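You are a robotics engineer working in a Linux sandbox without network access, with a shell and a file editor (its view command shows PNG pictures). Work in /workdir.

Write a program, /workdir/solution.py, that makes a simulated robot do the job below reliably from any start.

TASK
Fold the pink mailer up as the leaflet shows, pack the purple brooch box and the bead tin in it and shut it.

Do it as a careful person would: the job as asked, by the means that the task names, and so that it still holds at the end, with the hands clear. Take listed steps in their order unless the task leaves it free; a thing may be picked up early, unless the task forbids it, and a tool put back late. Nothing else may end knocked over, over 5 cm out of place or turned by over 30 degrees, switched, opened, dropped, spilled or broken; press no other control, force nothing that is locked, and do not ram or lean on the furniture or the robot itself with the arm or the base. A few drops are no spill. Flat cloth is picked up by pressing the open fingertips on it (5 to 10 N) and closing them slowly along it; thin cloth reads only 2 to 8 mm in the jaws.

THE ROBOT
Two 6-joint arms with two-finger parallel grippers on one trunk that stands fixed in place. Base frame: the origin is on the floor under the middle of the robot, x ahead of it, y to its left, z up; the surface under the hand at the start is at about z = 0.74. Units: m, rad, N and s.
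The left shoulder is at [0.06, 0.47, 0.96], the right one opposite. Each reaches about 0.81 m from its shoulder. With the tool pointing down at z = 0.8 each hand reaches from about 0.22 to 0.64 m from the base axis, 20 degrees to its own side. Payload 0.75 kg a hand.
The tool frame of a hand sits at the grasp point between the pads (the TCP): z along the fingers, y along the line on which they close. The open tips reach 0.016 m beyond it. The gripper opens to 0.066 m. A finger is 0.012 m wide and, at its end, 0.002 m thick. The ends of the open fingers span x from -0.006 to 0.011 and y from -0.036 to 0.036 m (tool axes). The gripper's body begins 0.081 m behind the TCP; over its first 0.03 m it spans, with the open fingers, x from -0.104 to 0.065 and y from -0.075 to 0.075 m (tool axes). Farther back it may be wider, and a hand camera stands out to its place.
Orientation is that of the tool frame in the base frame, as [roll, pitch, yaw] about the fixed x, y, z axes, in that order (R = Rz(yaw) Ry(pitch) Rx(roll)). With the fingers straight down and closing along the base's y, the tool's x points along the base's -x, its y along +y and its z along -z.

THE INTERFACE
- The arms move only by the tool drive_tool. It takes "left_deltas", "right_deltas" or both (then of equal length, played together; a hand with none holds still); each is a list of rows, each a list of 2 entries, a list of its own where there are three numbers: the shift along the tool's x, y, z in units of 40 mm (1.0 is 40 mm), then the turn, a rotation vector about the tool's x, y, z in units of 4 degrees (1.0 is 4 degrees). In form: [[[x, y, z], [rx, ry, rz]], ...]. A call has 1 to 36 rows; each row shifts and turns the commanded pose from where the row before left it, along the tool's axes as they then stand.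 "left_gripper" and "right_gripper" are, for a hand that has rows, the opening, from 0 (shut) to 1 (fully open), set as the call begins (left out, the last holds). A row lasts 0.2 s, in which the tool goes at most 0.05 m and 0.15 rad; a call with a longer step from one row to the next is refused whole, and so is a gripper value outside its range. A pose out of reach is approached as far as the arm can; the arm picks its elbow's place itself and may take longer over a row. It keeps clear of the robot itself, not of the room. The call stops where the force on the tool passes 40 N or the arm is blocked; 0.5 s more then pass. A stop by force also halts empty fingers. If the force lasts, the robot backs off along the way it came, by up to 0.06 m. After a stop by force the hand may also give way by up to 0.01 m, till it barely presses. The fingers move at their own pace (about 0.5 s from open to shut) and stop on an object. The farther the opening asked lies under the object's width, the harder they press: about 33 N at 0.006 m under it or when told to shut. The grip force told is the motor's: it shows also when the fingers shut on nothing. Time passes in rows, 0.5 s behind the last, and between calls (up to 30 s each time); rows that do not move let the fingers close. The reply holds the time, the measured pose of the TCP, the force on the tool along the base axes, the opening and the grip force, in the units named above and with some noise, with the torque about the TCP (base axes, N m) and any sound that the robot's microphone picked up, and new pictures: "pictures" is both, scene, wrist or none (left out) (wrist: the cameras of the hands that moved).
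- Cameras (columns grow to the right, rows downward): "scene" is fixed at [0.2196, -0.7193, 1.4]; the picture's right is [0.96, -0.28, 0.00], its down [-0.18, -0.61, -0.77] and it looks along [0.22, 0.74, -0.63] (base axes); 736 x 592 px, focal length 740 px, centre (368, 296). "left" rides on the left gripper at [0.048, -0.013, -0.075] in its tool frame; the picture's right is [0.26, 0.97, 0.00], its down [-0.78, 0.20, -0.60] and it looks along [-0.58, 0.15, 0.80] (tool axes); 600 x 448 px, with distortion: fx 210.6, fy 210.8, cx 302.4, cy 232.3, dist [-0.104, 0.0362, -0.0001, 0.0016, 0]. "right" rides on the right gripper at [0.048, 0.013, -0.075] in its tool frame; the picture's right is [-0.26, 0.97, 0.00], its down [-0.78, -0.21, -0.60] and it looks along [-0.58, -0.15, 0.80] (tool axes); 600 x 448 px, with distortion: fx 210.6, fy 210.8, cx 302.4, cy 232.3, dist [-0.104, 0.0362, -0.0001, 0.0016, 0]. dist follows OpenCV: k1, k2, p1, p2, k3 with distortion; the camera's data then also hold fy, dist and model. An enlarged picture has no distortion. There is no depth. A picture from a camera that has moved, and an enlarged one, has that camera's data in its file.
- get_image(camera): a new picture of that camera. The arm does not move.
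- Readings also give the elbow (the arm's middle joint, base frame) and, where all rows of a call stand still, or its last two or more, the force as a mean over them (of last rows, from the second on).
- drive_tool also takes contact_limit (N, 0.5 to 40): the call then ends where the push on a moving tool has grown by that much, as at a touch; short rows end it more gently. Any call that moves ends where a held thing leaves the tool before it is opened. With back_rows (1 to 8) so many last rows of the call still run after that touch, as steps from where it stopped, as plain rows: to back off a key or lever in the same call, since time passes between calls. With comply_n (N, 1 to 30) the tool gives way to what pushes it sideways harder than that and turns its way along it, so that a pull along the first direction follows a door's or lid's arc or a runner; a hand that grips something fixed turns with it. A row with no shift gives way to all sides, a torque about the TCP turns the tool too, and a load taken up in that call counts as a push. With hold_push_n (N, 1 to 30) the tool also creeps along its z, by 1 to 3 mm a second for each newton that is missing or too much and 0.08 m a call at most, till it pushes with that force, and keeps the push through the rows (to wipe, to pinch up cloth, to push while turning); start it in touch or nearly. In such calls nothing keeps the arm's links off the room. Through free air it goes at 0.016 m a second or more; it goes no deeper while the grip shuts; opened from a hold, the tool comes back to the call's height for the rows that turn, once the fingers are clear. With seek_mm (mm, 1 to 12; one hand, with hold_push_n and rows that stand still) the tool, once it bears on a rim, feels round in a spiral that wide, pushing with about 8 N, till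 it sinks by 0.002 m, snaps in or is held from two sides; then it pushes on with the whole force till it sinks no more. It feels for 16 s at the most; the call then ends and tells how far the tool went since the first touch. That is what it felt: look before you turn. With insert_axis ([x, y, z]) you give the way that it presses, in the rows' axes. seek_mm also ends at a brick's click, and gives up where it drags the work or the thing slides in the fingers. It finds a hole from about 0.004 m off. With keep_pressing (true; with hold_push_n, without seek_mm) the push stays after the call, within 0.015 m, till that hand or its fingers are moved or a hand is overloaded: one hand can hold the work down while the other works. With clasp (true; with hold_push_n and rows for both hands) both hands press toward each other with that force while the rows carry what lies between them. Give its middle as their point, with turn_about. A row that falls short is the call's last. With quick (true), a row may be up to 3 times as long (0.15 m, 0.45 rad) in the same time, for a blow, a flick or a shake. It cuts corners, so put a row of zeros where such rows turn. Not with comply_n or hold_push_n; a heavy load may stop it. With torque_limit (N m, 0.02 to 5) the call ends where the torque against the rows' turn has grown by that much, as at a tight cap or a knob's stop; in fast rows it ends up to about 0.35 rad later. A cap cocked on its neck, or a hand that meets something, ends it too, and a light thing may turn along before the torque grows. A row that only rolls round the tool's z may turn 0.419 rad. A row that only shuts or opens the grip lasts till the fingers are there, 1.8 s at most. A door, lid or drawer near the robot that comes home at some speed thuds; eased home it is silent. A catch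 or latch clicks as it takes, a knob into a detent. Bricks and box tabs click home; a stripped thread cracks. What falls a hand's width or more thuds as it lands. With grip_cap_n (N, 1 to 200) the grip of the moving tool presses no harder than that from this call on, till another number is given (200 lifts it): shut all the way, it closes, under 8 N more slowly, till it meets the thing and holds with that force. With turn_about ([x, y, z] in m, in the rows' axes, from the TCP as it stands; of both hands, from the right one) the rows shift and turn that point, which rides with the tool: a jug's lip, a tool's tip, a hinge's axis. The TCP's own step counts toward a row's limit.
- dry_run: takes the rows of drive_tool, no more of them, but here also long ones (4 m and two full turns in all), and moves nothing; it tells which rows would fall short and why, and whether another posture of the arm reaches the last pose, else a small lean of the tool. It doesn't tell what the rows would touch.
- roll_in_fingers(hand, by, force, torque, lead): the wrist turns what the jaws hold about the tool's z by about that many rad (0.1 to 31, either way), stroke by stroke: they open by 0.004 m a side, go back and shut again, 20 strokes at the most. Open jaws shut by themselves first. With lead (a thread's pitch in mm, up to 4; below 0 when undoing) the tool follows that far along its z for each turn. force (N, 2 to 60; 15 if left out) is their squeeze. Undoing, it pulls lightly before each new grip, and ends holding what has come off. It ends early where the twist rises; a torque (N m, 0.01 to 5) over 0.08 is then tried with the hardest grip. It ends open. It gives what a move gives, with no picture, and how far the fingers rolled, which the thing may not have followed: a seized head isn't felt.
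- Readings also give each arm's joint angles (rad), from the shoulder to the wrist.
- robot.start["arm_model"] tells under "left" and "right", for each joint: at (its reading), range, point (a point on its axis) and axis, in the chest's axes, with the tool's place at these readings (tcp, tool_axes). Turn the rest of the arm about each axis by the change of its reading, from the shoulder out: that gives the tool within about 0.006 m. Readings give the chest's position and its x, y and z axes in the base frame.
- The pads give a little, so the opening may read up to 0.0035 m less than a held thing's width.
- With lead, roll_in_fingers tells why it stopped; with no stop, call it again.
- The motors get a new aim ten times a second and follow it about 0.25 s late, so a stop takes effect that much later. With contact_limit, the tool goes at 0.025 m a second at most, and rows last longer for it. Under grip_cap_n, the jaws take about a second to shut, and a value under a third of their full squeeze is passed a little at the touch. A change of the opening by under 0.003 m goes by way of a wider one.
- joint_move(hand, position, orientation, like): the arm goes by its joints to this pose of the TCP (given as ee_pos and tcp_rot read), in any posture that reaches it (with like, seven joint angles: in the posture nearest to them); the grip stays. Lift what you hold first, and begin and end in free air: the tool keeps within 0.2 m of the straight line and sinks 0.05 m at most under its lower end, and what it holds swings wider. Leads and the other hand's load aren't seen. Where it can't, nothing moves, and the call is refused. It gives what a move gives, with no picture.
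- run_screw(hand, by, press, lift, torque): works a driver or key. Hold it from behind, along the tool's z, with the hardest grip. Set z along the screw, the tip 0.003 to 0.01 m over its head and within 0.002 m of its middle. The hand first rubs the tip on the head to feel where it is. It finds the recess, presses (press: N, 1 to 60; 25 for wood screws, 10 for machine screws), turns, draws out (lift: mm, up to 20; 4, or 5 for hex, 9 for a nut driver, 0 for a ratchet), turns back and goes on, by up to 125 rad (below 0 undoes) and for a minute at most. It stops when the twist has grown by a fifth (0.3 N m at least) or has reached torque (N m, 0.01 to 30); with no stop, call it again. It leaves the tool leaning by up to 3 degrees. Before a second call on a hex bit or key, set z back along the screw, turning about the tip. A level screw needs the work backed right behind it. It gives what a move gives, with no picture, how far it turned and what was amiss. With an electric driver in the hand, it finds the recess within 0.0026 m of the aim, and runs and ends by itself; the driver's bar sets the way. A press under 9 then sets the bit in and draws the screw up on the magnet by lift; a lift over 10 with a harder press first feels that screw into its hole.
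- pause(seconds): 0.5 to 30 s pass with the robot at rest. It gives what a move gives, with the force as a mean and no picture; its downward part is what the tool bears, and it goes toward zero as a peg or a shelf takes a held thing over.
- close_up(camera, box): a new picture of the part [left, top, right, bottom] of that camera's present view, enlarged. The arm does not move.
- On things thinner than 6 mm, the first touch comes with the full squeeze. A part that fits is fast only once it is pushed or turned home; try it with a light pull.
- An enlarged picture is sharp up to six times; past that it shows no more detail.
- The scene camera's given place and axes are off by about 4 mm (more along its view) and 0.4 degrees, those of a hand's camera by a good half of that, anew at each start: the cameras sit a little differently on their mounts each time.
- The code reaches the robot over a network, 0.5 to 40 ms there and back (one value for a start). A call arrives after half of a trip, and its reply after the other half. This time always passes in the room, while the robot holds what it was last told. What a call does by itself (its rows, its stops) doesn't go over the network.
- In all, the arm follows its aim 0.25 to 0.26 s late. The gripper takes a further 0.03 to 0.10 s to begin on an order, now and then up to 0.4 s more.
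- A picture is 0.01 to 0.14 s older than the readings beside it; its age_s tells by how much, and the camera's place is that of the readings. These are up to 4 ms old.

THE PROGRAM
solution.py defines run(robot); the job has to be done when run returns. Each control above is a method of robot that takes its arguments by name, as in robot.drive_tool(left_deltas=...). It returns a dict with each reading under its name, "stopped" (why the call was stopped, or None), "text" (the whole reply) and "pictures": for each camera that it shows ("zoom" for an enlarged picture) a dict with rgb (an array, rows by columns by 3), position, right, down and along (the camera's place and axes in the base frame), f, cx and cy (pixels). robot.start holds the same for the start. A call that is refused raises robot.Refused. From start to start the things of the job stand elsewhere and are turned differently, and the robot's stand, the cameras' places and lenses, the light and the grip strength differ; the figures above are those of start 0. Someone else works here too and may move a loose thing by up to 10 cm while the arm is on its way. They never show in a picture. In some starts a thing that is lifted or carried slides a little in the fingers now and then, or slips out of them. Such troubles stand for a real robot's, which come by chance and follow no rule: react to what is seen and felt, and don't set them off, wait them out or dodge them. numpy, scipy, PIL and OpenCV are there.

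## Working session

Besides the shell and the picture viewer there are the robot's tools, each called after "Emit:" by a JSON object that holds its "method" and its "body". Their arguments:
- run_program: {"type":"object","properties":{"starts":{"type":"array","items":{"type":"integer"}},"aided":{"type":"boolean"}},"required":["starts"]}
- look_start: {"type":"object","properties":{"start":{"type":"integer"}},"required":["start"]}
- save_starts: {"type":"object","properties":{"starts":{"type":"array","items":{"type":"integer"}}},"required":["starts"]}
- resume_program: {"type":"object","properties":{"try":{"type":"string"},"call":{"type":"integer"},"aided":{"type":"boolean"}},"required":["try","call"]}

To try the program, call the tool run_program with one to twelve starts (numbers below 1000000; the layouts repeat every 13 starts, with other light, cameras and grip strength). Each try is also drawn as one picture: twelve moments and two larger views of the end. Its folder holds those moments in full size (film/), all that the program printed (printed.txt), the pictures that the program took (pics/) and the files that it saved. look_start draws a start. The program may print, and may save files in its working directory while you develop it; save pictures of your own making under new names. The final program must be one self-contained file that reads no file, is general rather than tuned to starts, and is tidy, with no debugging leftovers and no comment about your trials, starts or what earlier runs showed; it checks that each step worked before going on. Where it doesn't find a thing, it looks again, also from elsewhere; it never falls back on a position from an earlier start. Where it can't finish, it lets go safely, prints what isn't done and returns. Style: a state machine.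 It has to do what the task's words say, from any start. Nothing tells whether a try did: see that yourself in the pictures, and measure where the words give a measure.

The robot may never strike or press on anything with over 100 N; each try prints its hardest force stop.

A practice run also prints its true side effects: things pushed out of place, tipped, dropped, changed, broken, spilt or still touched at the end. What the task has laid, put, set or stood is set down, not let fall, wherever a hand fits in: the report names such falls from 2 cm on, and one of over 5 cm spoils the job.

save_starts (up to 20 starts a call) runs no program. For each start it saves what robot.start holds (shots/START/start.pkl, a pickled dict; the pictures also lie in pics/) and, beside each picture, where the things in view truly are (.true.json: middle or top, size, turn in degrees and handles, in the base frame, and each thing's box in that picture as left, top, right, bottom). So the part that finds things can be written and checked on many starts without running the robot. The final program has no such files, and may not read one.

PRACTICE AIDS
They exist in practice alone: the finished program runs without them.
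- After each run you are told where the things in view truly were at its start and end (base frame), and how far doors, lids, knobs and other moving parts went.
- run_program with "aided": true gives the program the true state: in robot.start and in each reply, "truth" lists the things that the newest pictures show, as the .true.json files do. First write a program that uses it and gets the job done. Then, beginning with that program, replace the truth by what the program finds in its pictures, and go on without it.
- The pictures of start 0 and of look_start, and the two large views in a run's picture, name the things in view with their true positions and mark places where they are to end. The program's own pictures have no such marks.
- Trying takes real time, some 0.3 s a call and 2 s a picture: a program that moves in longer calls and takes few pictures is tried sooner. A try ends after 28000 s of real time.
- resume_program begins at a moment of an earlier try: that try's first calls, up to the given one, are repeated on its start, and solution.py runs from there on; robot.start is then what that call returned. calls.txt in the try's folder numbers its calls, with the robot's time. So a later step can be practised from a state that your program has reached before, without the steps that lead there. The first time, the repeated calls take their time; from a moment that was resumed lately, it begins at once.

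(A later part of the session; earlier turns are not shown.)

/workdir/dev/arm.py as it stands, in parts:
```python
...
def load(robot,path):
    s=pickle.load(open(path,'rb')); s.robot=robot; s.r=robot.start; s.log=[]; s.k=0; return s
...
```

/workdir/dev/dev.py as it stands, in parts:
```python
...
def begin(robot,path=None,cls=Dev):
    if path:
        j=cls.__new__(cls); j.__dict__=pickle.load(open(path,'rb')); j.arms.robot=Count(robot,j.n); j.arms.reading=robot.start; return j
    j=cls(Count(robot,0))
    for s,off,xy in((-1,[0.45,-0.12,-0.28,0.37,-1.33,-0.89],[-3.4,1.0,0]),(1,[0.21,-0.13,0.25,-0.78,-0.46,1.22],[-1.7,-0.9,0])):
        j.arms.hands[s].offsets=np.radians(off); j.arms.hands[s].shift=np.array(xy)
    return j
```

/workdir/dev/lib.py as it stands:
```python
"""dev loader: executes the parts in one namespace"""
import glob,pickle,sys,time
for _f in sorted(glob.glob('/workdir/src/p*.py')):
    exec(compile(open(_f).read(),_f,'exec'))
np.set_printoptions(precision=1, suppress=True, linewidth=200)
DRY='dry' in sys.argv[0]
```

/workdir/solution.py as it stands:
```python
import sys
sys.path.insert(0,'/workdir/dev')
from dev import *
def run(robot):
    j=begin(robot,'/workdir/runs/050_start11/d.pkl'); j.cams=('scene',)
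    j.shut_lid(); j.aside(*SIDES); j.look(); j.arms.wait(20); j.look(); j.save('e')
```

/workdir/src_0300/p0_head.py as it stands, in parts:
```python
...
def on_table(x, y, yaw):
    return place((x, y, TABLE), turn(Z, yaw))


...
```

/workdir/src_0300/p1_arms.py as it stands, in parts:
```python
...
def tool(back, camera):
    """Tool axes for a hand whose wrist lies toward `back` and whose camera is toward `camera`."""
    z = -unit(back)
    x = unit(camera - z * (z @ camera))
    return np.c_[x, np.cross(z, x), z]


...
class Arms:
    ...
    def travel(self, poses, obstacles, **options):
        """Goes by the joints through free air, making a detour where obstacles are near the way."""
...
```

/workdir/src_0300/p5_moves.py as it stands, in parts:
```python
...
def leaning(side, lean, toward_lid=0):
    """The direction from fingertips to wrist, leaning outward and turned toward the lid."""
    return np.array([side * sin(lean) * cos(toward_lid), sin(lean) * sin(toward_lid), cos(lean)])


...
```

View /workdir/start0/pics/000_scene.png

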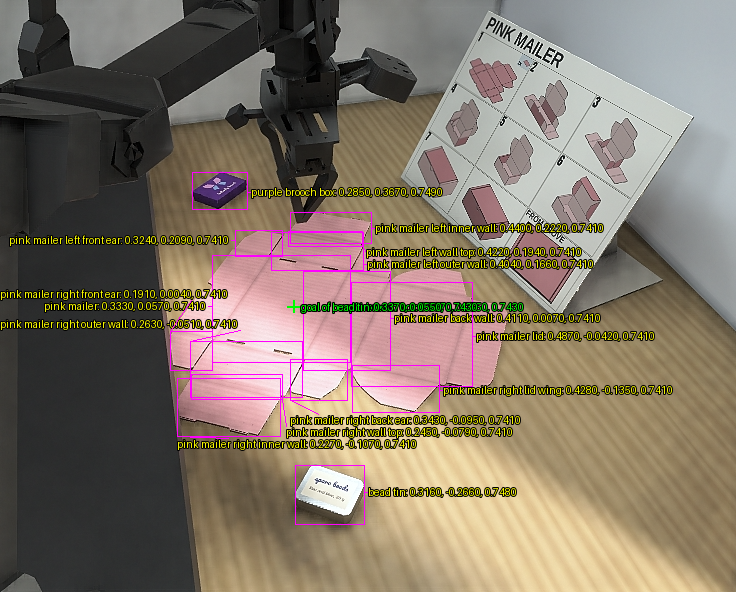

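```bash
cd /workdir; cat runs/004_start11/solution.py | head -50; cd dev; python3 a3.py 2>&1 | head -40; cat dry.py | head -60; cat view.py
```

```text
import sys, pickle, time
sys.path.insert(0,'/workdir/dev')
from kin import *
def run(robot):
    r=robot.start
    H=('left','right')
    cmd={h:pose(r,h) for h in H}
    ch={h:Chain(r['arm_model'][h]) for h in H}
    log=[]
    def go(tag,pic='none',grip=None,**T):
        kw={}
        n=int(max(max(np.ceil(dist(cmd[h],T[h])[0]/0.045),np.ceil(dist(cmd[h],T[h])[1]/0.14),1) for h in T))
        for h in T:
            P=[lerp(cmd[h],T[h],i/n) for i in range(n+1)]+[T[h]]
            kw[h+'_deltas']=[row(a,b) for a,b in zip(P,P[1:])]; cmd[h]=T[h]
            if grip is not None: kw[h+'_gripper']=grip
        r=robot.drive_tool(pictures=pic,**kw)
        if r['stopped']: print(tag,r['stopped'])
        log.append((tag,dict(cmd),r))
        return r
    def zoom(tag,cam,box):
        log.append((tag,dict(cmd),robot.close_up(camera=cam,box=box)))
    park={'left':T_([0.3,0.5,1.0],D),'right':T_([0.3,-0.75,0.9],D)}
    go('park','scene',**park)
    for y in (250,340,430):
        for x in (150,260,370,440):
            zoom('blank','scene',[x,y,x+130,y+105])
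    rng=np.random.default_rng(0)
    for h in H:
        sg=1 if h=='left' else -1
        q=np.array(r[h+'_joint angles'])[J6]
        k=0
        while k<22:
            R=Rx(sg*-rng.uniform(-5,45))@Ry(rng.uniform(-25,30))@Rz(sg*rng.uniform(-100,30))@D
            cam=R@np.array([-0.58,0.15*sg,0.8])
            aim=np.array([rng.uniform(0.3,0.42),rng.uniform(-0.05,0.1)*sg,0.74])
            z=R[:,2]; p=aim-z*rng.uniform(0.08,0.18)
            T=T_(p,R)
            q1,e=ch[h].ik(T,q)
            if e>1e-4 or np.any(q1<ch[h].rng[:,0]+0.15) or np.any(q1>ch[h].rng[:,1]-0.15) or q1[4]<0.3 or q1[2]<0.6 or p[2]<0.82: continue
            q=q1;k+=1
            go(h,'wrist',**{h:T})
        go('park',**{h:park[h]})
    # gripper views
    c=robot.start['pictures']['scene']; C=np.array(c['position'])
    p=np.array([0.36,-0.25,1.0]); v=(p-C)/np.linalg.norm(p-C)
    for name in ('x','y'):
        z=np.array([0.3,1,-0.2]); z=z-v*(z@v); z/=np.linalg.norm(z)
        z=np.array([1.0,0.3,-0.3]); z=z-v*(z@v); z/=np.linalg.norm(z)
        if name=='x': x=v; y=np.cross(z,x)
left off rms [1.54 2.22 1.54 0.59 0.36 0.38]
   off [ 0.49 -0.13 -0.22  0.43 -1.27 -0.91] cam [ 0. -0. -0.] [ 0. -0.  0.] grav [ 0.  0. -0. -0.  0.  0.] xy [-5.   2.2] extra [0. 0. 0. 0. 0. 0.]
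left off+cam rms [0.59 0.85 0.68 0.51 0.43 0.37]
   off [ 0.45 -0.12 -0.28  0.37 -1.33 -0.89] cam [ 3.9 -0.3  0. ] [0.17 0.12 0.  ] grav [ 0. -0. -0.  0. -0.  0.] xy [-3.4  1. ] extra [0. 0. 0. 0. 0. 0.]
left off+cam+grav rms [0.48 0.87 0.66 0.52 0.32 0.44]
   off [ 0.42 -0.55  0.51  0.55 -1.26 -0.98] cam [ 3.7 -0.3  0.8] [0.17 0.03 0.  ] grav [-0.    0.04 -0.21  1.15  0.13  0.1 ] xy [-2.9  0.7] extra [0. 0. 0. 0. 0. 0.]
left off+cam+grav+dir rms [0.44 0.87 0.65 0.52 0.33 0.43]
   off [ 0.43 -0.55  0.61  0.58 -1.24 -0.98] cam [ 3.7 -0.3  0.8] [0.16 0.03 0.  ] grav [-0.    0.04 -0.25  1.25  0.1   0.4 ] xy [-2.9  0.8] extra [ 0.0527 -0.0152 -0.0084  0.0836  0.1017  0.0886]
left off+cam+grav+sgn rms [0.48 0.87 0.66 0.51 0.32 0.44]
   off [ 0.42 -0.28  0.25  0.55 -1.26 -0.98] cam [ 3.7 -0.3  0.8] [0.17 0.02 0.  ] grav [ 0.    0.04 -0.21  1.2   0.41  0.5 ] xy [-2.9  0.7] extra [ 0.     -0.0049  0.0044 -0.0002 -0.001  -0.0009]
left off+cam+grav+len rms [0.42 0.68 0.64 0.52 0.27 0.42]
   off [ 0.22 -0.68  0.33  0.47 -1.02 -1.08] cam [ 3.6 -0.2 -0.5] [0.13 0.17 0.01] grav [-0.    0.05 -0.24  0.54  0.07  1.7 ] xy [-0. -0.] extra [-0.0052 -0.0002 -0.0031  0.      0.      0.    ]
left off+cam+grav+scale rms [0.54 0.85 0.57 0.51 0.34 0.33]
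   off [ 0.39  0.7   1.08  0.57 -1.3  -1.01] cam [ 3.8 -0.4  1.2] [0.15 0.06 0.  ] grav [ 0.   -0.18 -0.31  1.07 -0.35 -1.03] xy [-2.3  0.3] extra [ 0.0031  0.0102 -0.0083  0.0001 -0.0081  0.    ]
right off rms [1.55 0.87 0.95 0.41 0.53 0.39]
   off [ 0.15  0.23  0.14 -0.81 -0.53  1.1 ] cam [ 0. -0. -0.] [0. 0. 0.] grav [-0.  0.  0.  0.  0.  0.] xy [-3.  -0.7] extra [0. 0. 0. 0. 0. 0.]
right off+cam rms [0.73 0.62 0.58 0.43 0.5  0.34]
   off [ 0.21 -0.13  0.25 -0.78 -0.46  1.22] cam [ 1.7 -1.2  2.7] [ 0.17 -0.03  0.01] grav [-0.  0. -0.  0.  0.  0.] xy [-1.7 -0.9] extra [0. 0. 0. 0. 0. 0.]
right off+cam+grav rms [0.58 0.62 0.61 0.45 0.49 0.34]
   off [ 0.22 -0.06 -0.34 -0.72 -0.5   1.2 ] cam [ 1.4 -1.2  2.8] [ 0.15 -0.1   0.01] grav [ 0.   -0.03  0.27  0.72  0.14  0.29] xy [-1.4 -0.4] extra [0. 0. 0. 0. 0. 0.]
right off+cam+grav+dir rms [0.56 0.59 0.57 0.47 0.48 0.37]
   off [ 0.22 -0.09 -0.28 -0.75 -0.5   1.23] cam [ 1.5 -1.3  2.9] [ 0.15 -0.07  0.01] grav [ 0.   -0.03  0.25  0.6   0.18  0.26] xy [-1.4 -0.4] extra [ 0.2     0.0042  0.0171  0.15   -0.0121  0.1292]
right off+cam+grav+sgn rms [0.59 0.63 0.61 0.45 0.49 0.33]
   off [ 0.22 -0.03 -0.18 -0.72 -0.5   1.2 ] cam [ 1.4 -1.2  2.8] [ 0.15 -0.1   0.01] grav [ 0.   -0.03  0.28  0.82  0.28  0.5 ] xy [-1.4 -0.4] extra [-0.     -0.0005 -0.0031 -0.0004 -0.0005 -0.0006]
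right off+cam+grav+len rms [0.6  0.61 0.61 0.4  0.48 0.33]
   off [ 0.11  0.06 -0.41 -0.74 -0.43  1.13] cam [ 1.3 -1.3  2.5] [ 0.15 -0.05  0.01] grav [-0.   -0.03  0.23  0.54  0.18  0.71] xy [-0. -0.] extra [-0.0027 -0.0003 -0.0003  0.      0.      0.    ]
right off+cam+grav+scale rms [0.5  0.58 0.6  0.48 0.48 0.38]
   off [ 0.26  0.42  0.87 -0.64 -0.68  1.17] cam [ 1.4 -1.2  1.8] [ 0.14 -0.1   0.01] grav [-0.   -0.1  -0.09  0.9   0.05 -0.67] xy [-1.1 -0.2] extra [-0.0025 -0.0039 -0.0118  0.0025 -0.0051 -0.    ]
import sys,json,runpy
sys.path.insert(0,'/workdir/dev')
import dev,fake
from fake import *
class D(Dry):
    def save(s,n): print('--',n,f'{s.arms.robot.t:.0f}s')
def begin(robot,path=None,cls=None):
    j=dry(304); j.__class__=D; f=j.arms.robot
    j.things={t['name']:t for t in json.load(open('/workdir/shots/11/pics/000_scene.true.json'))['things']}
    if path:
        o=pickle.load(open(path,'rb')); j.angles=o['angles']; j.arms.frame=o['arms'].frame
        for k in o:
            if k not in('arms','angles'): setattr(j,k,o[k])
        for s in SIDES: j.arms.hands[s].__dict__.update(o['arms'].hands[s].__dict__)
        j.arms.reading=f.read()
    global J; J=j
    return j
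dev.begin=begin
try: runpy.run_path(sys.argv[1] if len(sys.argv)>1 else '/workdir/solution.py')['run'](None)
finally:
    if J.arms.robot.out: save(J.arms.robot.out)
print('total',round(J.arms.robot.t),'s',J.arms.robot.n,'calls')
from lib import *
from scipy.spatial import cKDTree
def boxpts(lo,hi,s=6):
    g=np.stack(np.meshgrid(*[np.linspace(a,b,max(2,int((b-a)/s)+1)) for a,b in zip(lo,hi)]),-1).reshape(-1,3)
    return g[np.any((g==lo)|(g==hi),1)]
def handpts(w):
    F=[]
    for d in np.arange(0,76,2.5):
        for s in(1,-1):
            xs=np.linspace(max(-4-d*.36,-28),min(8+d*.36,30),7)
            for y in (w/2+d*.087,w/2+2+d*.384): F+=[(x,s*y,16-d) for x in xs]
    G=[boxpts((-15,s*(w/2+22)-12,-81),(15,s*(w/2+22)+12,-60)) for s in(1,-1)]
    return dict(finger=np.array(F),root=np.vstack(G),rail=boxpts((-20,-72,-105),(20,72,-81)),cam=boxpts((25,-25,-112),(65,25,-78)),
      brk=np.vstack([boxpts((-115,-24,-148),(-65,24,-98)),boxpts((-65,-12,-125),(-20,12,-105))]),body=boxpts((-25,-25,-215),(25,25,-105)))
def panelpts(angles,s=3):
    P=folded(angles); out={}
    for n,(_,_,_,o) in PANELS.items():
        o=np.array(o,'f4'); lo,hi=o.min(0),o.max(0)
        if n not in _c:
            g=np.stack(np.meshgrid(np.arange(lo[0],hi[0],s),np.arange(lo[1],hi[1],s)),-1).reshape(-1,2)
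            g=[p for p in g if cv2.pointPolygonTest(o,(float(p[0]),float(p[1])),False)>=0]
            for a,b in zip(o,np.roll(o,1,0)): g+=list(np.linspace(a,b,int(np.linalg.norm(a-b)/s)+2))
            _c[n]=np.c_[np.array(g),np.full(len(g),1.4)]
        out[n]=apply(P[n],_c[n])
    return out
_c={}
START=pickle.load(open('/workdir/shots/11/start.pkl','rb'))
HS={s:Hand(s,START) for s in SIDES}
def nm(n): return n if isinstance(n,str) else f'{"LR"[n[1]>0]}{n[0]}'
def check(tag,hands,angles,x0=410,y0=0,near=12,out=None):
    """hands: {side:(pose,opening)}"""
    M=on_table(x0,y0,-90); PP=panelpts(angles); T={n:cKDTree(p) for n,p in PP.items()}; W={}; msg=[]
    for s,(pose,w) in hands.items():
        H={k:apply(pose,p) for k,p in handpts(w).items()}; h=HS[s]
        try:
            q=h.invert(M@pose,USUAL_JOINTS); ql=np.degrees(q).round(0).astype(int)
            bad=np.any(q<h.limits[:,0]+.05)|np.any(q>h.limits[:,1]-.05)
            ax,o,pts=np.eye(3),np.zeros(3),[]
            for p,a,an in zip(h.points,h.axes,np.degrees(q-h.zero)):
                pts.append(ax@p+o); sw=turn(a,an); o,ax=o+ax@(p-sw@p),ax@sw
            pts=apply(inverse(M),pts); wr=apply(pose,(0,0,-200))
            line=np.linspace(pts[2],wr,30); H['arm']=np.vstack([line+25*d for d in np.r_[np.eye(3),-np.eye(3)]])
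            msg.append(f'{NAME[s]} q={ql.tolist()}{" LIMIT" if bad else ""} reach={np.linalg.norm(wr-pts[1]):.0f}')
        except Trouble: msg.append(f'{NAME[s]} UNREACHABLE')
        W[s]=H; c=[]
        for k,p in H.items():
            for n,t in T.items():
                d=t.query(p,distance_upper_bound=near+2)[0].min()-1.4
                if d<near: c.append(f'{k}/{nm(n)}={d:.0f}')
            if p[:,2].min()<near and k!='finger': c.append(f'{k}/table={p[:,2].min():.0f}')
            w_=apply(M,p); d=np.hypot(np.maximum(w_[:,0]-178,0),np.maximum(w_[:,2]-833,0)).min()
            if d<near+5: c.append(f'{k}/platform={d:.0f}')
        msg.append(' '.join(c)+f' maxx={max(apply(M,p)[:,0].max() for p in H.values()):.0f}')
    if len(W)==2:
        best=min((cKDTree(p).query(q)[0].min(),a,b) for a,p in W[-1].items() for b,q in W[1].items()); msg.append(f'hands {best[0]:.0f} {best[1]}/{best[2]}')
    print(tag,'|',' | '.join(msg))
    if out is not None:
        ims=[]
        for R,c in((np.array([[1,0,0],[0,-1,0],[0,0,1]]),(300,250)),(np.array([[1,0,0],[0,0,-1],[0,-1,0]]),(300,350)),(np.array([[0,1,0],[0,0,-1],[1,0,0]]),(300,350))):
            im=np.full((400,600,3),255,'u1'); A=[(p,(200-20*(i%4),150-25*(i%3),250)) for i,p in enumerate(PP.values())]
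            A+=[(p,(200,60,0) if s<0 else (0,130,0)) for s,H in W.items() for p in H.values()]
            A.append((boxpts((-300,178-x0-60,85),(300,178-x0,93),10),(0,0,0)))
            P=np.vstack([p for p,_ in A])@R.T; C=np.vstack([np.tile(c_,(len(p),1)) for p,c_ in A])
            for i in np.argsort(P[:,2]): cv2.circle(im,(int(P[i,0]+c[0]),int(P[i,1]+c[1])),1,tuple(int(x) for x in C[i]),-1)
            cv2.putText(im,tag,(5,15),0,0.5,(0,0,0)); ims.append(im)
        out.append(np.hstack(ims))
def save(out,f='/workdir/v/a.png'): cv2.imwrite(f,np.vstack(out))

def clearance(side,poses,angles,skip=(),x0=420,w=0,hp=None):
    """smallest gap of a hand to the panels along poses, and the joint margins"""
    PP=panelpts(angles); T={n:cKDTree(p) for n,p in PP.items() if n not in skip}; M=on_table(x0,0,-90); h=HS[side]; H=hp or handpts(w)
    best=(30,''); q=None; pitch=180; lim=180; jump=0
    for P in poses:
        try: qn=h.posture(M@P) if q is None else h.solve(M@P,q)
        except Trouble: return (-99,'reach'),0,0,0
        if q is not None: jump=max(jump,np.degrees(abs(qn-q)).max())
        q=qn; pitch=min(pitch,abs(np.degrees(q[4]))); lim=min(lim,np.degrees(min((q-h.limits[:,0]).min(),(h.limits[:,1]-q).min())))
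        for k,p in H.items():
            p=apply(P,p)
            if k!='finger': best=min(best,(p[:,2].min(),k+'/table'))
            w_=apply(M,p); best=min(best,(np.hypot(np.maximum(w_[:,0]-178,0),np.maximum(w_[:,2]-833,0)).min(),k+'/platform'))
            for n,t in T.items(): best=min(best,(t.query(p,distance_upper_bound=32)[0].min()-1.4,k+'/'+nm(n)))
    return (round(best[0]),best[1]),round(pitch),round(lim),round(jump)
```

```bash
cd /workdir; ls runs/*/look*.pkl | tr '\n' ' '; cat > dev/b2.py <<'E'
from lib import *
fs=sys.argv[1:]
rows=[]
for f in fs:
    d=pickle.load(open(f,'rb')); ims=[]
    for c in('scene','left','right'):
        im=d['pics'][c]['rgb'][...,::-1]; ims.append(cv2.resize(im,(600,448)))
    rows.append(np.hstack(ims)); print(f,{k:round(v) for k,v in d['A'].items() if abs(v)>2})
cv2.imwrite('/workdir/v/a.png',np.vstack(rows))
E
cat dev/lib.py >/dev/null; python3 - <<'E'
import pickle,glob
for f in sorted(glob.glob('/workdir/runs/*/look*.pkl')):
    d=pickle.load(open(f,'rb')); r=d['reading']
    print(f[14:17],f[-7:-4],' '.join(f'{k}{v:.0f}' for k,v in sorted(d['A'].items()) if abs(v)>3), [round(r[h+'_ee_pos'][2]*1000-740) for h in('left','right')])
E
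```

```text
runs/022_start11/look004.pkl runs/022_start11/look046.pkl runs/022_start11/look065.pkl runs/024_start11/look079.pkl runs/025_start11/look060.pkl runs/026_start11/look054.pkl runs/026_start11/look068.pkl runs/028_start11/look070.pkl runs/028_start11/look101.pkl runs/029_start11/look071.pkl runs/029_start11/look110.pkl runs/030_start11/look070.pkl runs/030_start11/look109.pkl runs/031_start11/look086.pkl runs/031_start11/look127.pkl runs/032_start11/look127.pkl runs/033_start11/look127.pkl runs/034_start11/look154.pkl runs/034_start11/look181.pkl runs/035_start11/look245.pkl runs/036_start11/look238.pkl runs/037_start11/look067.pkl runs/037_start11/look083.pkl runs/037_start11/look126.pkl runs/038_start11/look153.pkl runs/038_start11/look180.pkl runs/041_start11/look263.pkl runs/042_start11/look267.pkl runs/043_start11/look291.pkl runs/044_start11/look301.pkl runs/044_start11/look321.pkl runs/044_start11/look385.pkl runs/044_start11/look395.pkl runs/044_start11/look422.pkl runs/045_start11/look385.pkl runs/045_start11/look395.pkl runs/045_start11/look422.pkl runs/046_start11/look376.pkl runs/046_start11/look386.pkl runs/046_start11/look401.pkl runs/046_start11/look424.pkl runs/046_start11/look447.pkl runs/046_start11/look467.pkl runs/047_start11/look373.pkl runs/048_start11/look377.pkl runs/049_start11/look379.pkl runs/050_start11/look375.pkl runs/050_start11/look385.pkl runs/050_start11/look397.pkl runs/050_start11/look418.pkl runs/050_start11/look439.pkl runs/050_start11/look457.pkl runs/050_start11/look475.pkl runs/050_start11/look491.pkl runs/051_start11/look524.pkl runs/051_start11/look528.pkl runs/052_start11/look526.pkl runs/052_start11/look530.pkl runs/053_start11/look526.pkl runs/053_start11/look530.pkl 022 004  [187, 185]
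022 046 bw33 llw19 [108, 46]
022 065 bw40 llw21 [185, 185]
024 079 llw21 [184, 187]
025 060 llw3 [185, 187]
026 054 bw83 rbe-13 [198, 203]
026 068 bw82 lbe-13 rbe-13 [199, 204]
028 070 bw77 rbe-13 [228, 233]
028 101 bw77 rbe-12 [230, 233]
029 071 bw82 lbe-13 rbe-13 [227, 232]
029 110 bw82 rbe-12 [317, 231]
030 070 bw80 lbe-12 [228, 233]
030 109 bw79 rbe-12 [229, 234]
031 086 bw80 lbe-12 [230, 234]
031 127 bw77 fw72 rbe-12 [228, 234]
032 127 bw73 fw75 rbe-12 [228, 233]
033 127 fw89 lfe-25 rfe-25 [229, 232]
034 154 bw79 fw80 lbe83 lfe84 rfe-25 [229, 234]
034 181 bw76 fw84 lbe83 lfe84 rbe83 rfe68 [229, 232]
035 245 bw73 fw73 lbe83 lfe84 rbe83 rfe75 riw61 row53 rwt24 [228, 234]
036 238 bw77 fw77 lbe83 lfe84 rbe83 rfe78 riw64 row52 rwt27 [229, 232]
037 067 bw84 lbe-17 llw4 rbe-17 [229, 232]
037 083 bw81 lbe-17 llw4 [227, 233]
037 126 fw93 lfe-37 llw4 rfe-37 [228, 232]
038 153 bw78 fw91 lbe-17 lfe-37 llw4 rbe84 rfe4 [227, 233]
038 180 bw81 fw82 lbe81 lfe82 llw4 rbe84 rfe4 [231, 232]
041 263 bw83 fw83 lbe82 lfe82 liw59 llw4 low52 lwt39 rbe84 rfe4 [230, 234]
042 267 bw83 fw84 lbe90 lfe90 liw104 llw4 low90 lwt76 rbe84 rfe4 [228, 235]
043 291 bw84 fw84 lbe90 lfe90 liw97 llw4 low90 lwt82 rbe84 rfe4 [229, 236]
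044 301 bw84 fw84 lbe90 lfe90 liw98 llw4 low90 lwt82 rbe84 rfe4 [228, 235]
044 321 bw84 fw84 lbe90 lfe90 liw98 llw4 low90 lwt81 rbe84 rfe81 [228, 232]
044 385 bw84 fw84 lbe90 lfe90 liw98 llw4 low90 lwt81 rbe83 rfe65 [227, 234]
044 395 bw84 fw84 lbe90 lfe90 liw98 llw4 low90 lwt81 rbe83 rfe79 [228, 234]
044 422 bw84 fw87 l-84 lbe90 lfe90 liw98 low90 lwt81 rbe83 rfe79 rlw36 [229, 234]
045 385 bw84 fw84 lbe90 lfe90 liw98 llw4 low90 lwt81 rbe83 rfe65 [228, 234]
045 395 bw84 fw91 lbe90 lfe90 liw98 llw4 low90 lwt81 rbe83 rfe65 [227, 233]
045 422 bw91 fw91 l7 llw59 low90 lwt95 rbe83 rfe66 riw7 rlw98 rwt4 [228, 234]
046 376 bw84 fw84 lbe90 lfe90 liw98 llw4 low90 lwt81 rbe83 rfe65 [228, 236]
046 386 bw84 fw84 lbe90 lfe90 liw98 llw4 low90 lwt81 rbe83 rfe82 [229, 233]
046 401 bw84 fw84 lbe90 lfe90 liw98 llw50 low90 lwt81 rbe83 rfe81 rlw44 [229, 234]
046 424 bw84 fw84 lbe90 lfe90 liw98 llw88 low90 lwt81 rbe83 rfe81 rlw44 [228, 233]
046 447 bw84 fw84 lbe90 lfe90 liw98 llw88 low90 lwt81 rbe83 rfe81 rlw90 [228, 232]
046 467 bw84 fw84 lbe90 lfe90 liw98 llw88 low90 lwt81 rbe83 rfe81 rlw90 tf50 [228, 233]
047 373 fw85 lfe90 liw98 llw4 low90 lwt81 rfe81 riw75 row46 rwt28 [228, 234]
048 377 bw84 fw84 lbe90 lfe90 liw98 llw4 low90 lwt81 rbe83 rfe65 [228, 234]
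049 379 fw85 lfe90 liw98 llw4 low90 lwt81 rfe81 riw50 row46 rwt50 [228, 232]
050 375 fw85 lfe90 liw98 llw4 low90 lwt81 rfe90 riw96 row90 rwt84 [228, 233]
050 385 fw85 lfe90 liw98 llw4 low90 lwt81 rfe90 riw96 row90 rwt83 [227, 233]
050 397 fw85 lfe90 liw98 llw49 low90 lwt81 rfe90 riw96 rlw46 row90 rwt83 [229, 234]
050 418 fw85 lfe90 liw98 llw91 low90 lwt81 rfe90 riw96 rlw46 row90 rwt83 [228, 235]
050 439 fw85 lfe90 liw98 llw91 low90 lwt81 rfe90 riw96 rlw91 row90 rwt83 [229, 232]
050 457 fw85 lfe90 liw98 llw91 low90 lwt81 rfe90 riw96 rlw91 row90 rwt83 tf50 [227, 233]
050 475 fw85 lfe90 liw98 llw91 low90 lwt81 rfe90 riw96 rlw91 row90 rwt83 tf50 [228, 234]
050 491 fw85 lfe90 liw98 llw91 low90 lwt81 rfe90 riw96 rlw91 row90 rwt83 tf50 [229, 236]
051 524 bw91 fw85 l14 lbe90 lfe90 liw97 llw91 low90 lwt82 rfe90 riw96 rlw72 row90 rwt83 tf53 [227, 234]
051 528 fw85 l14 lfe90 liw97 llw91 low90 lwt82 rfe90 rlw72 row90 rwt83 tf53 [229, 235]
052 526 bw84 fw85 l-14 lbe90 lfe90 liw92 llw91 low90 lwt87 rfe90 riw96 rlw90 row90 rwt83 tf50 [226, 235]
052 530 bw84 fw85 l-14 lbe90 lfe90 liw92 llw91 low90 lwt87 rfe90 riw96 rlw90 row90 rwt83 tf50 [228, 236]
053 526 bw91 fw84 l91 lbe90 lfe90 liw98 llw91 low90 lwt82 rfe90 riw96 rlw91 row90 rwt83 tf88 [228, 235]
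053 530 bw91 fw84 l91 lfe90 liw98 llw91 low90 lwt82 rfe90 riw96 rlw91 row90 rwt83 tf88 [229, 236]
```

```bash
cd /workdir/dev; python3 b2.py ../runs/037_start11/look067.pkl ../runs/038_start11/look180.pkl ../runs/047_start11/look373.pkl ../runs/050_start11/look457.pkl
```

```text
../runs/037_start11/look067.pkl {'llw': 4, 'lbe': -17, 'rbe': -17, 'bw': 84}
../runs/038_start11/look180.pkl {'llw': 4, 'rfe': 4, 'lfe': 82, 'rbe': 84, 'fw': 82, 'lbe': 81, 'bw': 81}
../runs/047_start11/look373.pkl {'riw': 75, 'llw': 4, 'lwt': 81, 'rwt': 28, 'lfe': 90, 'rfe': 81, 'liw': 98, 'low': 90, 'row': 46, 'fw': 85}
../runs/050_start11/look457.pkl {'llw': 91, 'rlw': 91, 'lwt': 81, 'rwt': 83, 'tf': 50, 'lfe': 90, 'rfe': 90, 'low': 90, 'liw': 98, 'row': 90, 'riw': 96, 'fw': 85}
```

View /workdir/v/a.png

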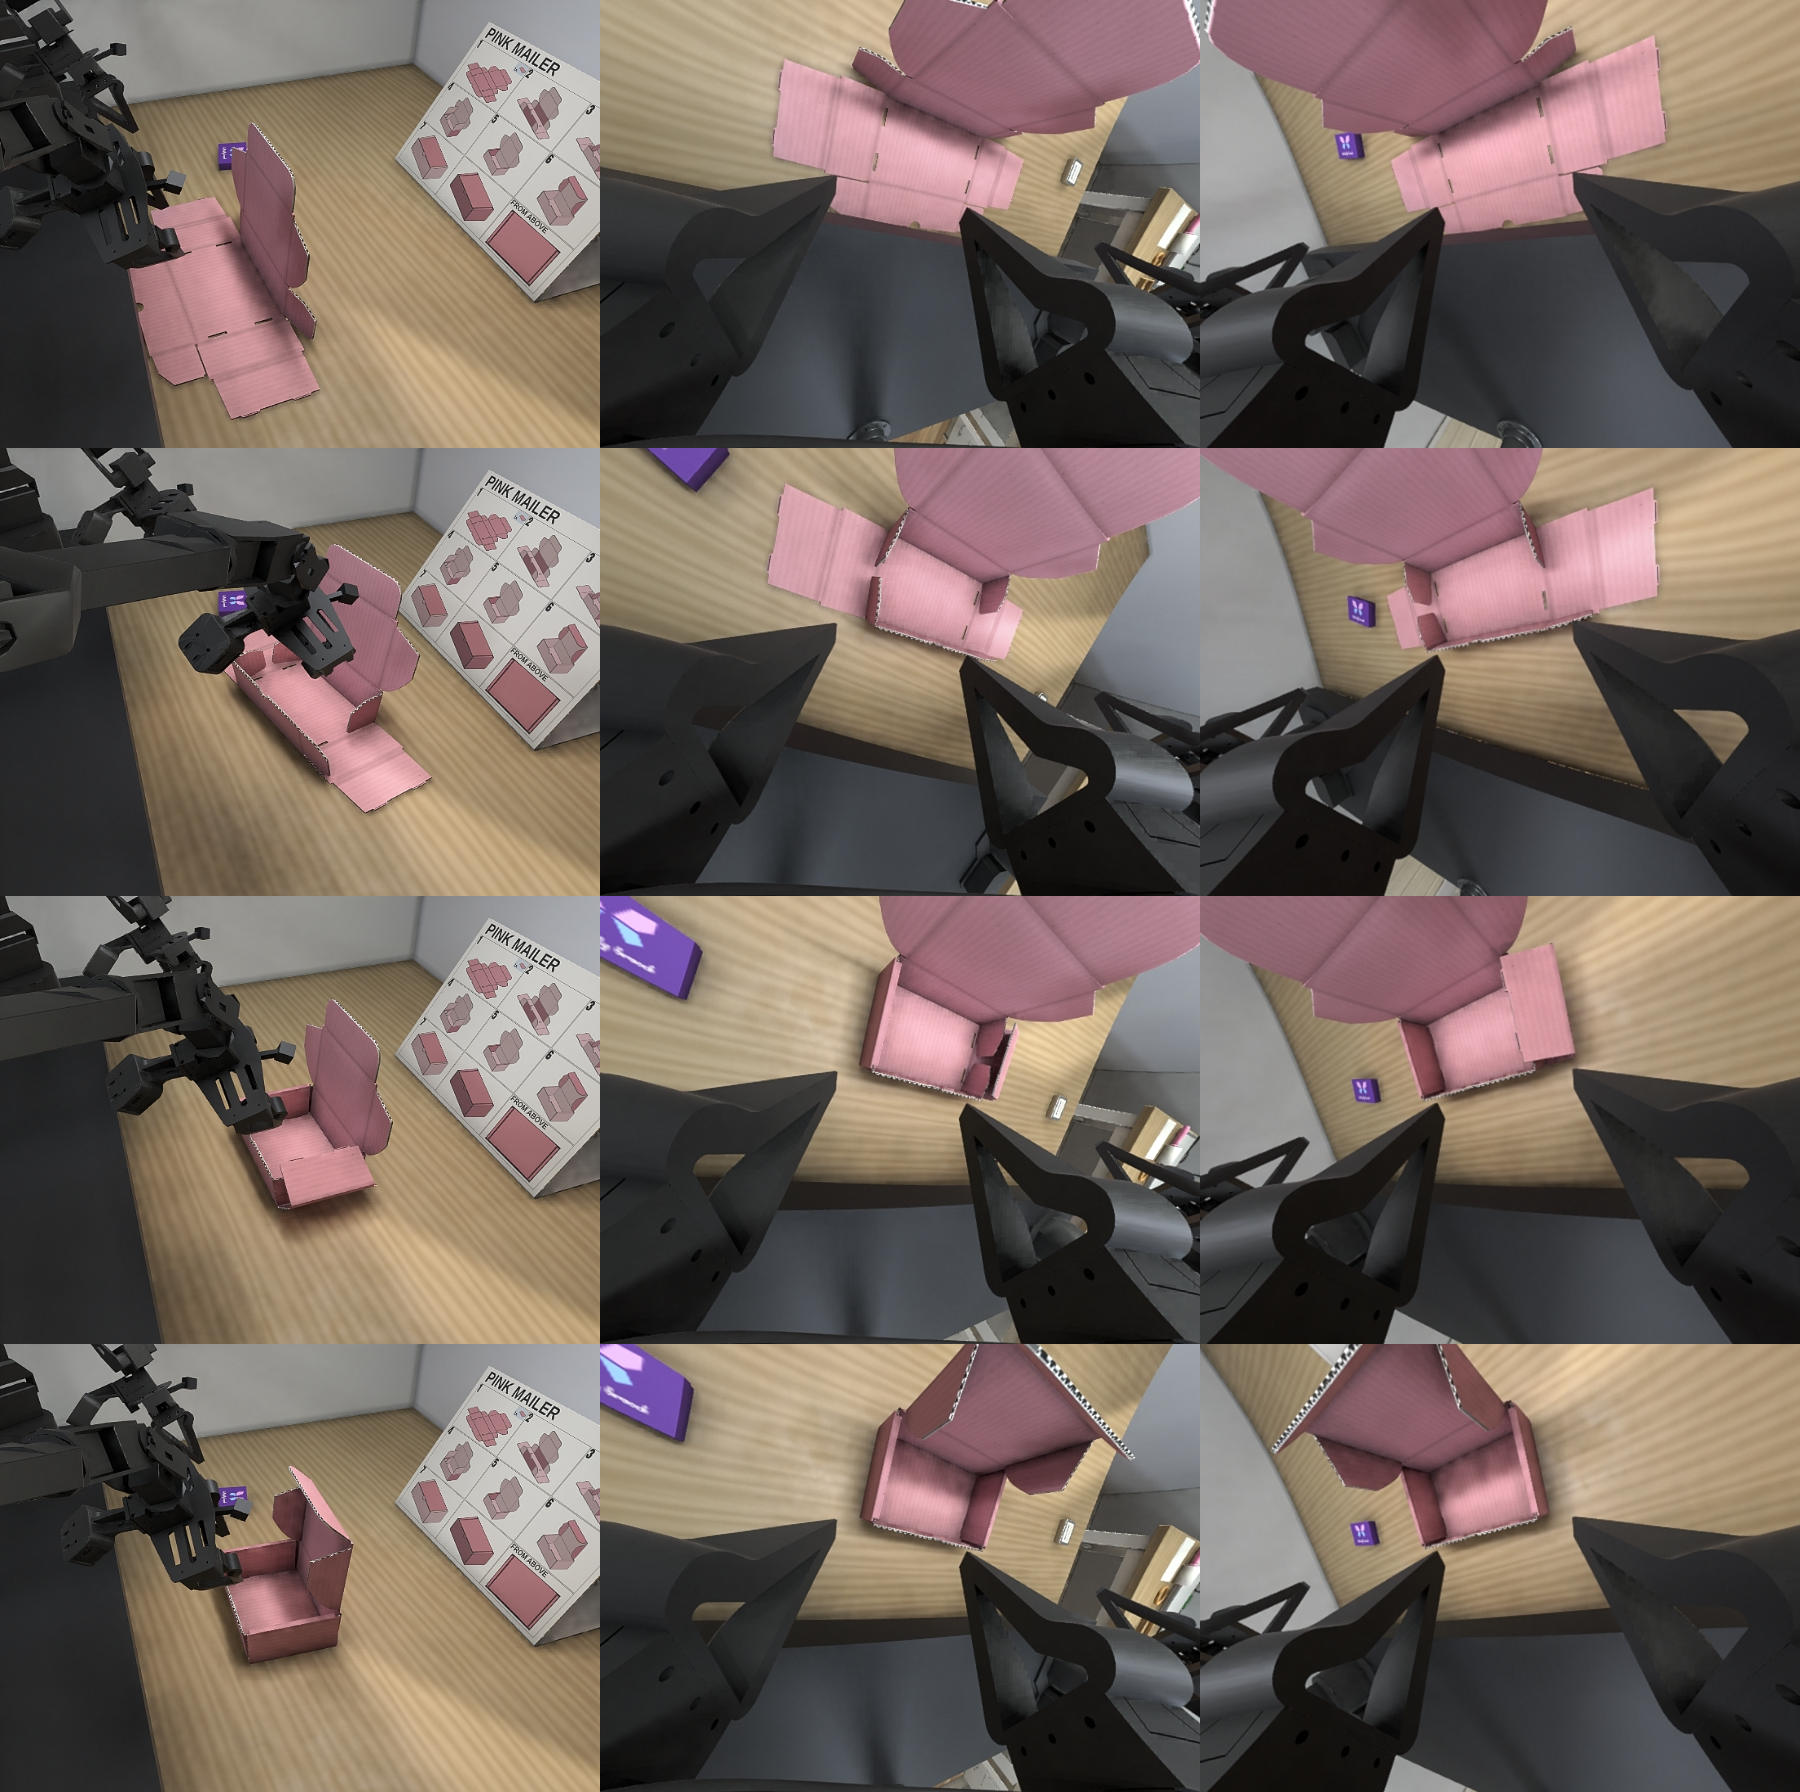

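```bash
cd /workdir; cat > solution.py <<'E'
import sys
sys.path.insert(0,'/workdir/dev')
from dev import *
def views(side):
    L=[((125,-40,190),(0.35,-0.35,1),V),((150,40,110),leaning(1,45),V),((130,170,120),leaning(1,25,40),V),((160,120,120),leaning(1,25,20),U),((160,0,120),leaning(1,20,-40),U),
       ((150,20,100),leaning(1,48,-12),-V),((130,20,130),leaning(1,12,-50),-V),((120,170,120),leaning(1,20,30),-V),((150,100,90),leaning(1,40,-30),U),((150,20,100),leaning(1,30,-70),V),((140,40,200),leaning(1,10),V)]
    m=np.array([side,1,1])
    return [at(m*p,tool(m*b,m*c)) for p,b,c in L]
def run(robot):
    t0=time.time()
    j=begin(robot); a=j.arms
    for h in a.hands.values(): h.offsets=np.zeros(6); h.shift=np.zeros(3)
    if DRY: T=j.things
    else: T={t['name']:t for t in robot.start['truth']}
    c=np.array(T['pink mailer']['centre'])*1000; a.frame=on_table(c[0],c[1]*0.6,-90)
    log=[]
    for k in range(11):
        try: j.travel({s:views(s)[k] for s in SIDES},stay=2,**({} if DRY else dict(pictures='wrist')))
        except Trouble as e: print(k,e); continue
        log.append(a.reading)
    j.travel({s:at((s*330,0,200),tool(leaning(s,10),V)) for s in SIDES},stay=2,**({} if DRY else dict(pictures='both'))); log.append(a.reading)
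    if DRY: return
    log.append(robot.close_up(camera='scene',box=[200,200,500,440])); log.append(robot.close_up(camera='left',box=[200,50,400,200]))
    for r in log[-2:]: print({k:(v.shape if k=='rgb' else v) for k,v in r['pictures']['zoom'].items()})
    pickle.dump((robot.start,log),open('log.pkl','wb')); print('wall',time.strftime('%X',time.localtime(t0)),time.strftime('%X'))
E
python3 dev/dry.py
```

```text
50s travel:28 L pitch=15 R pitch=15
54s travel:28 L pitch=16 R pitch=16
total 59 s 14 calls
```

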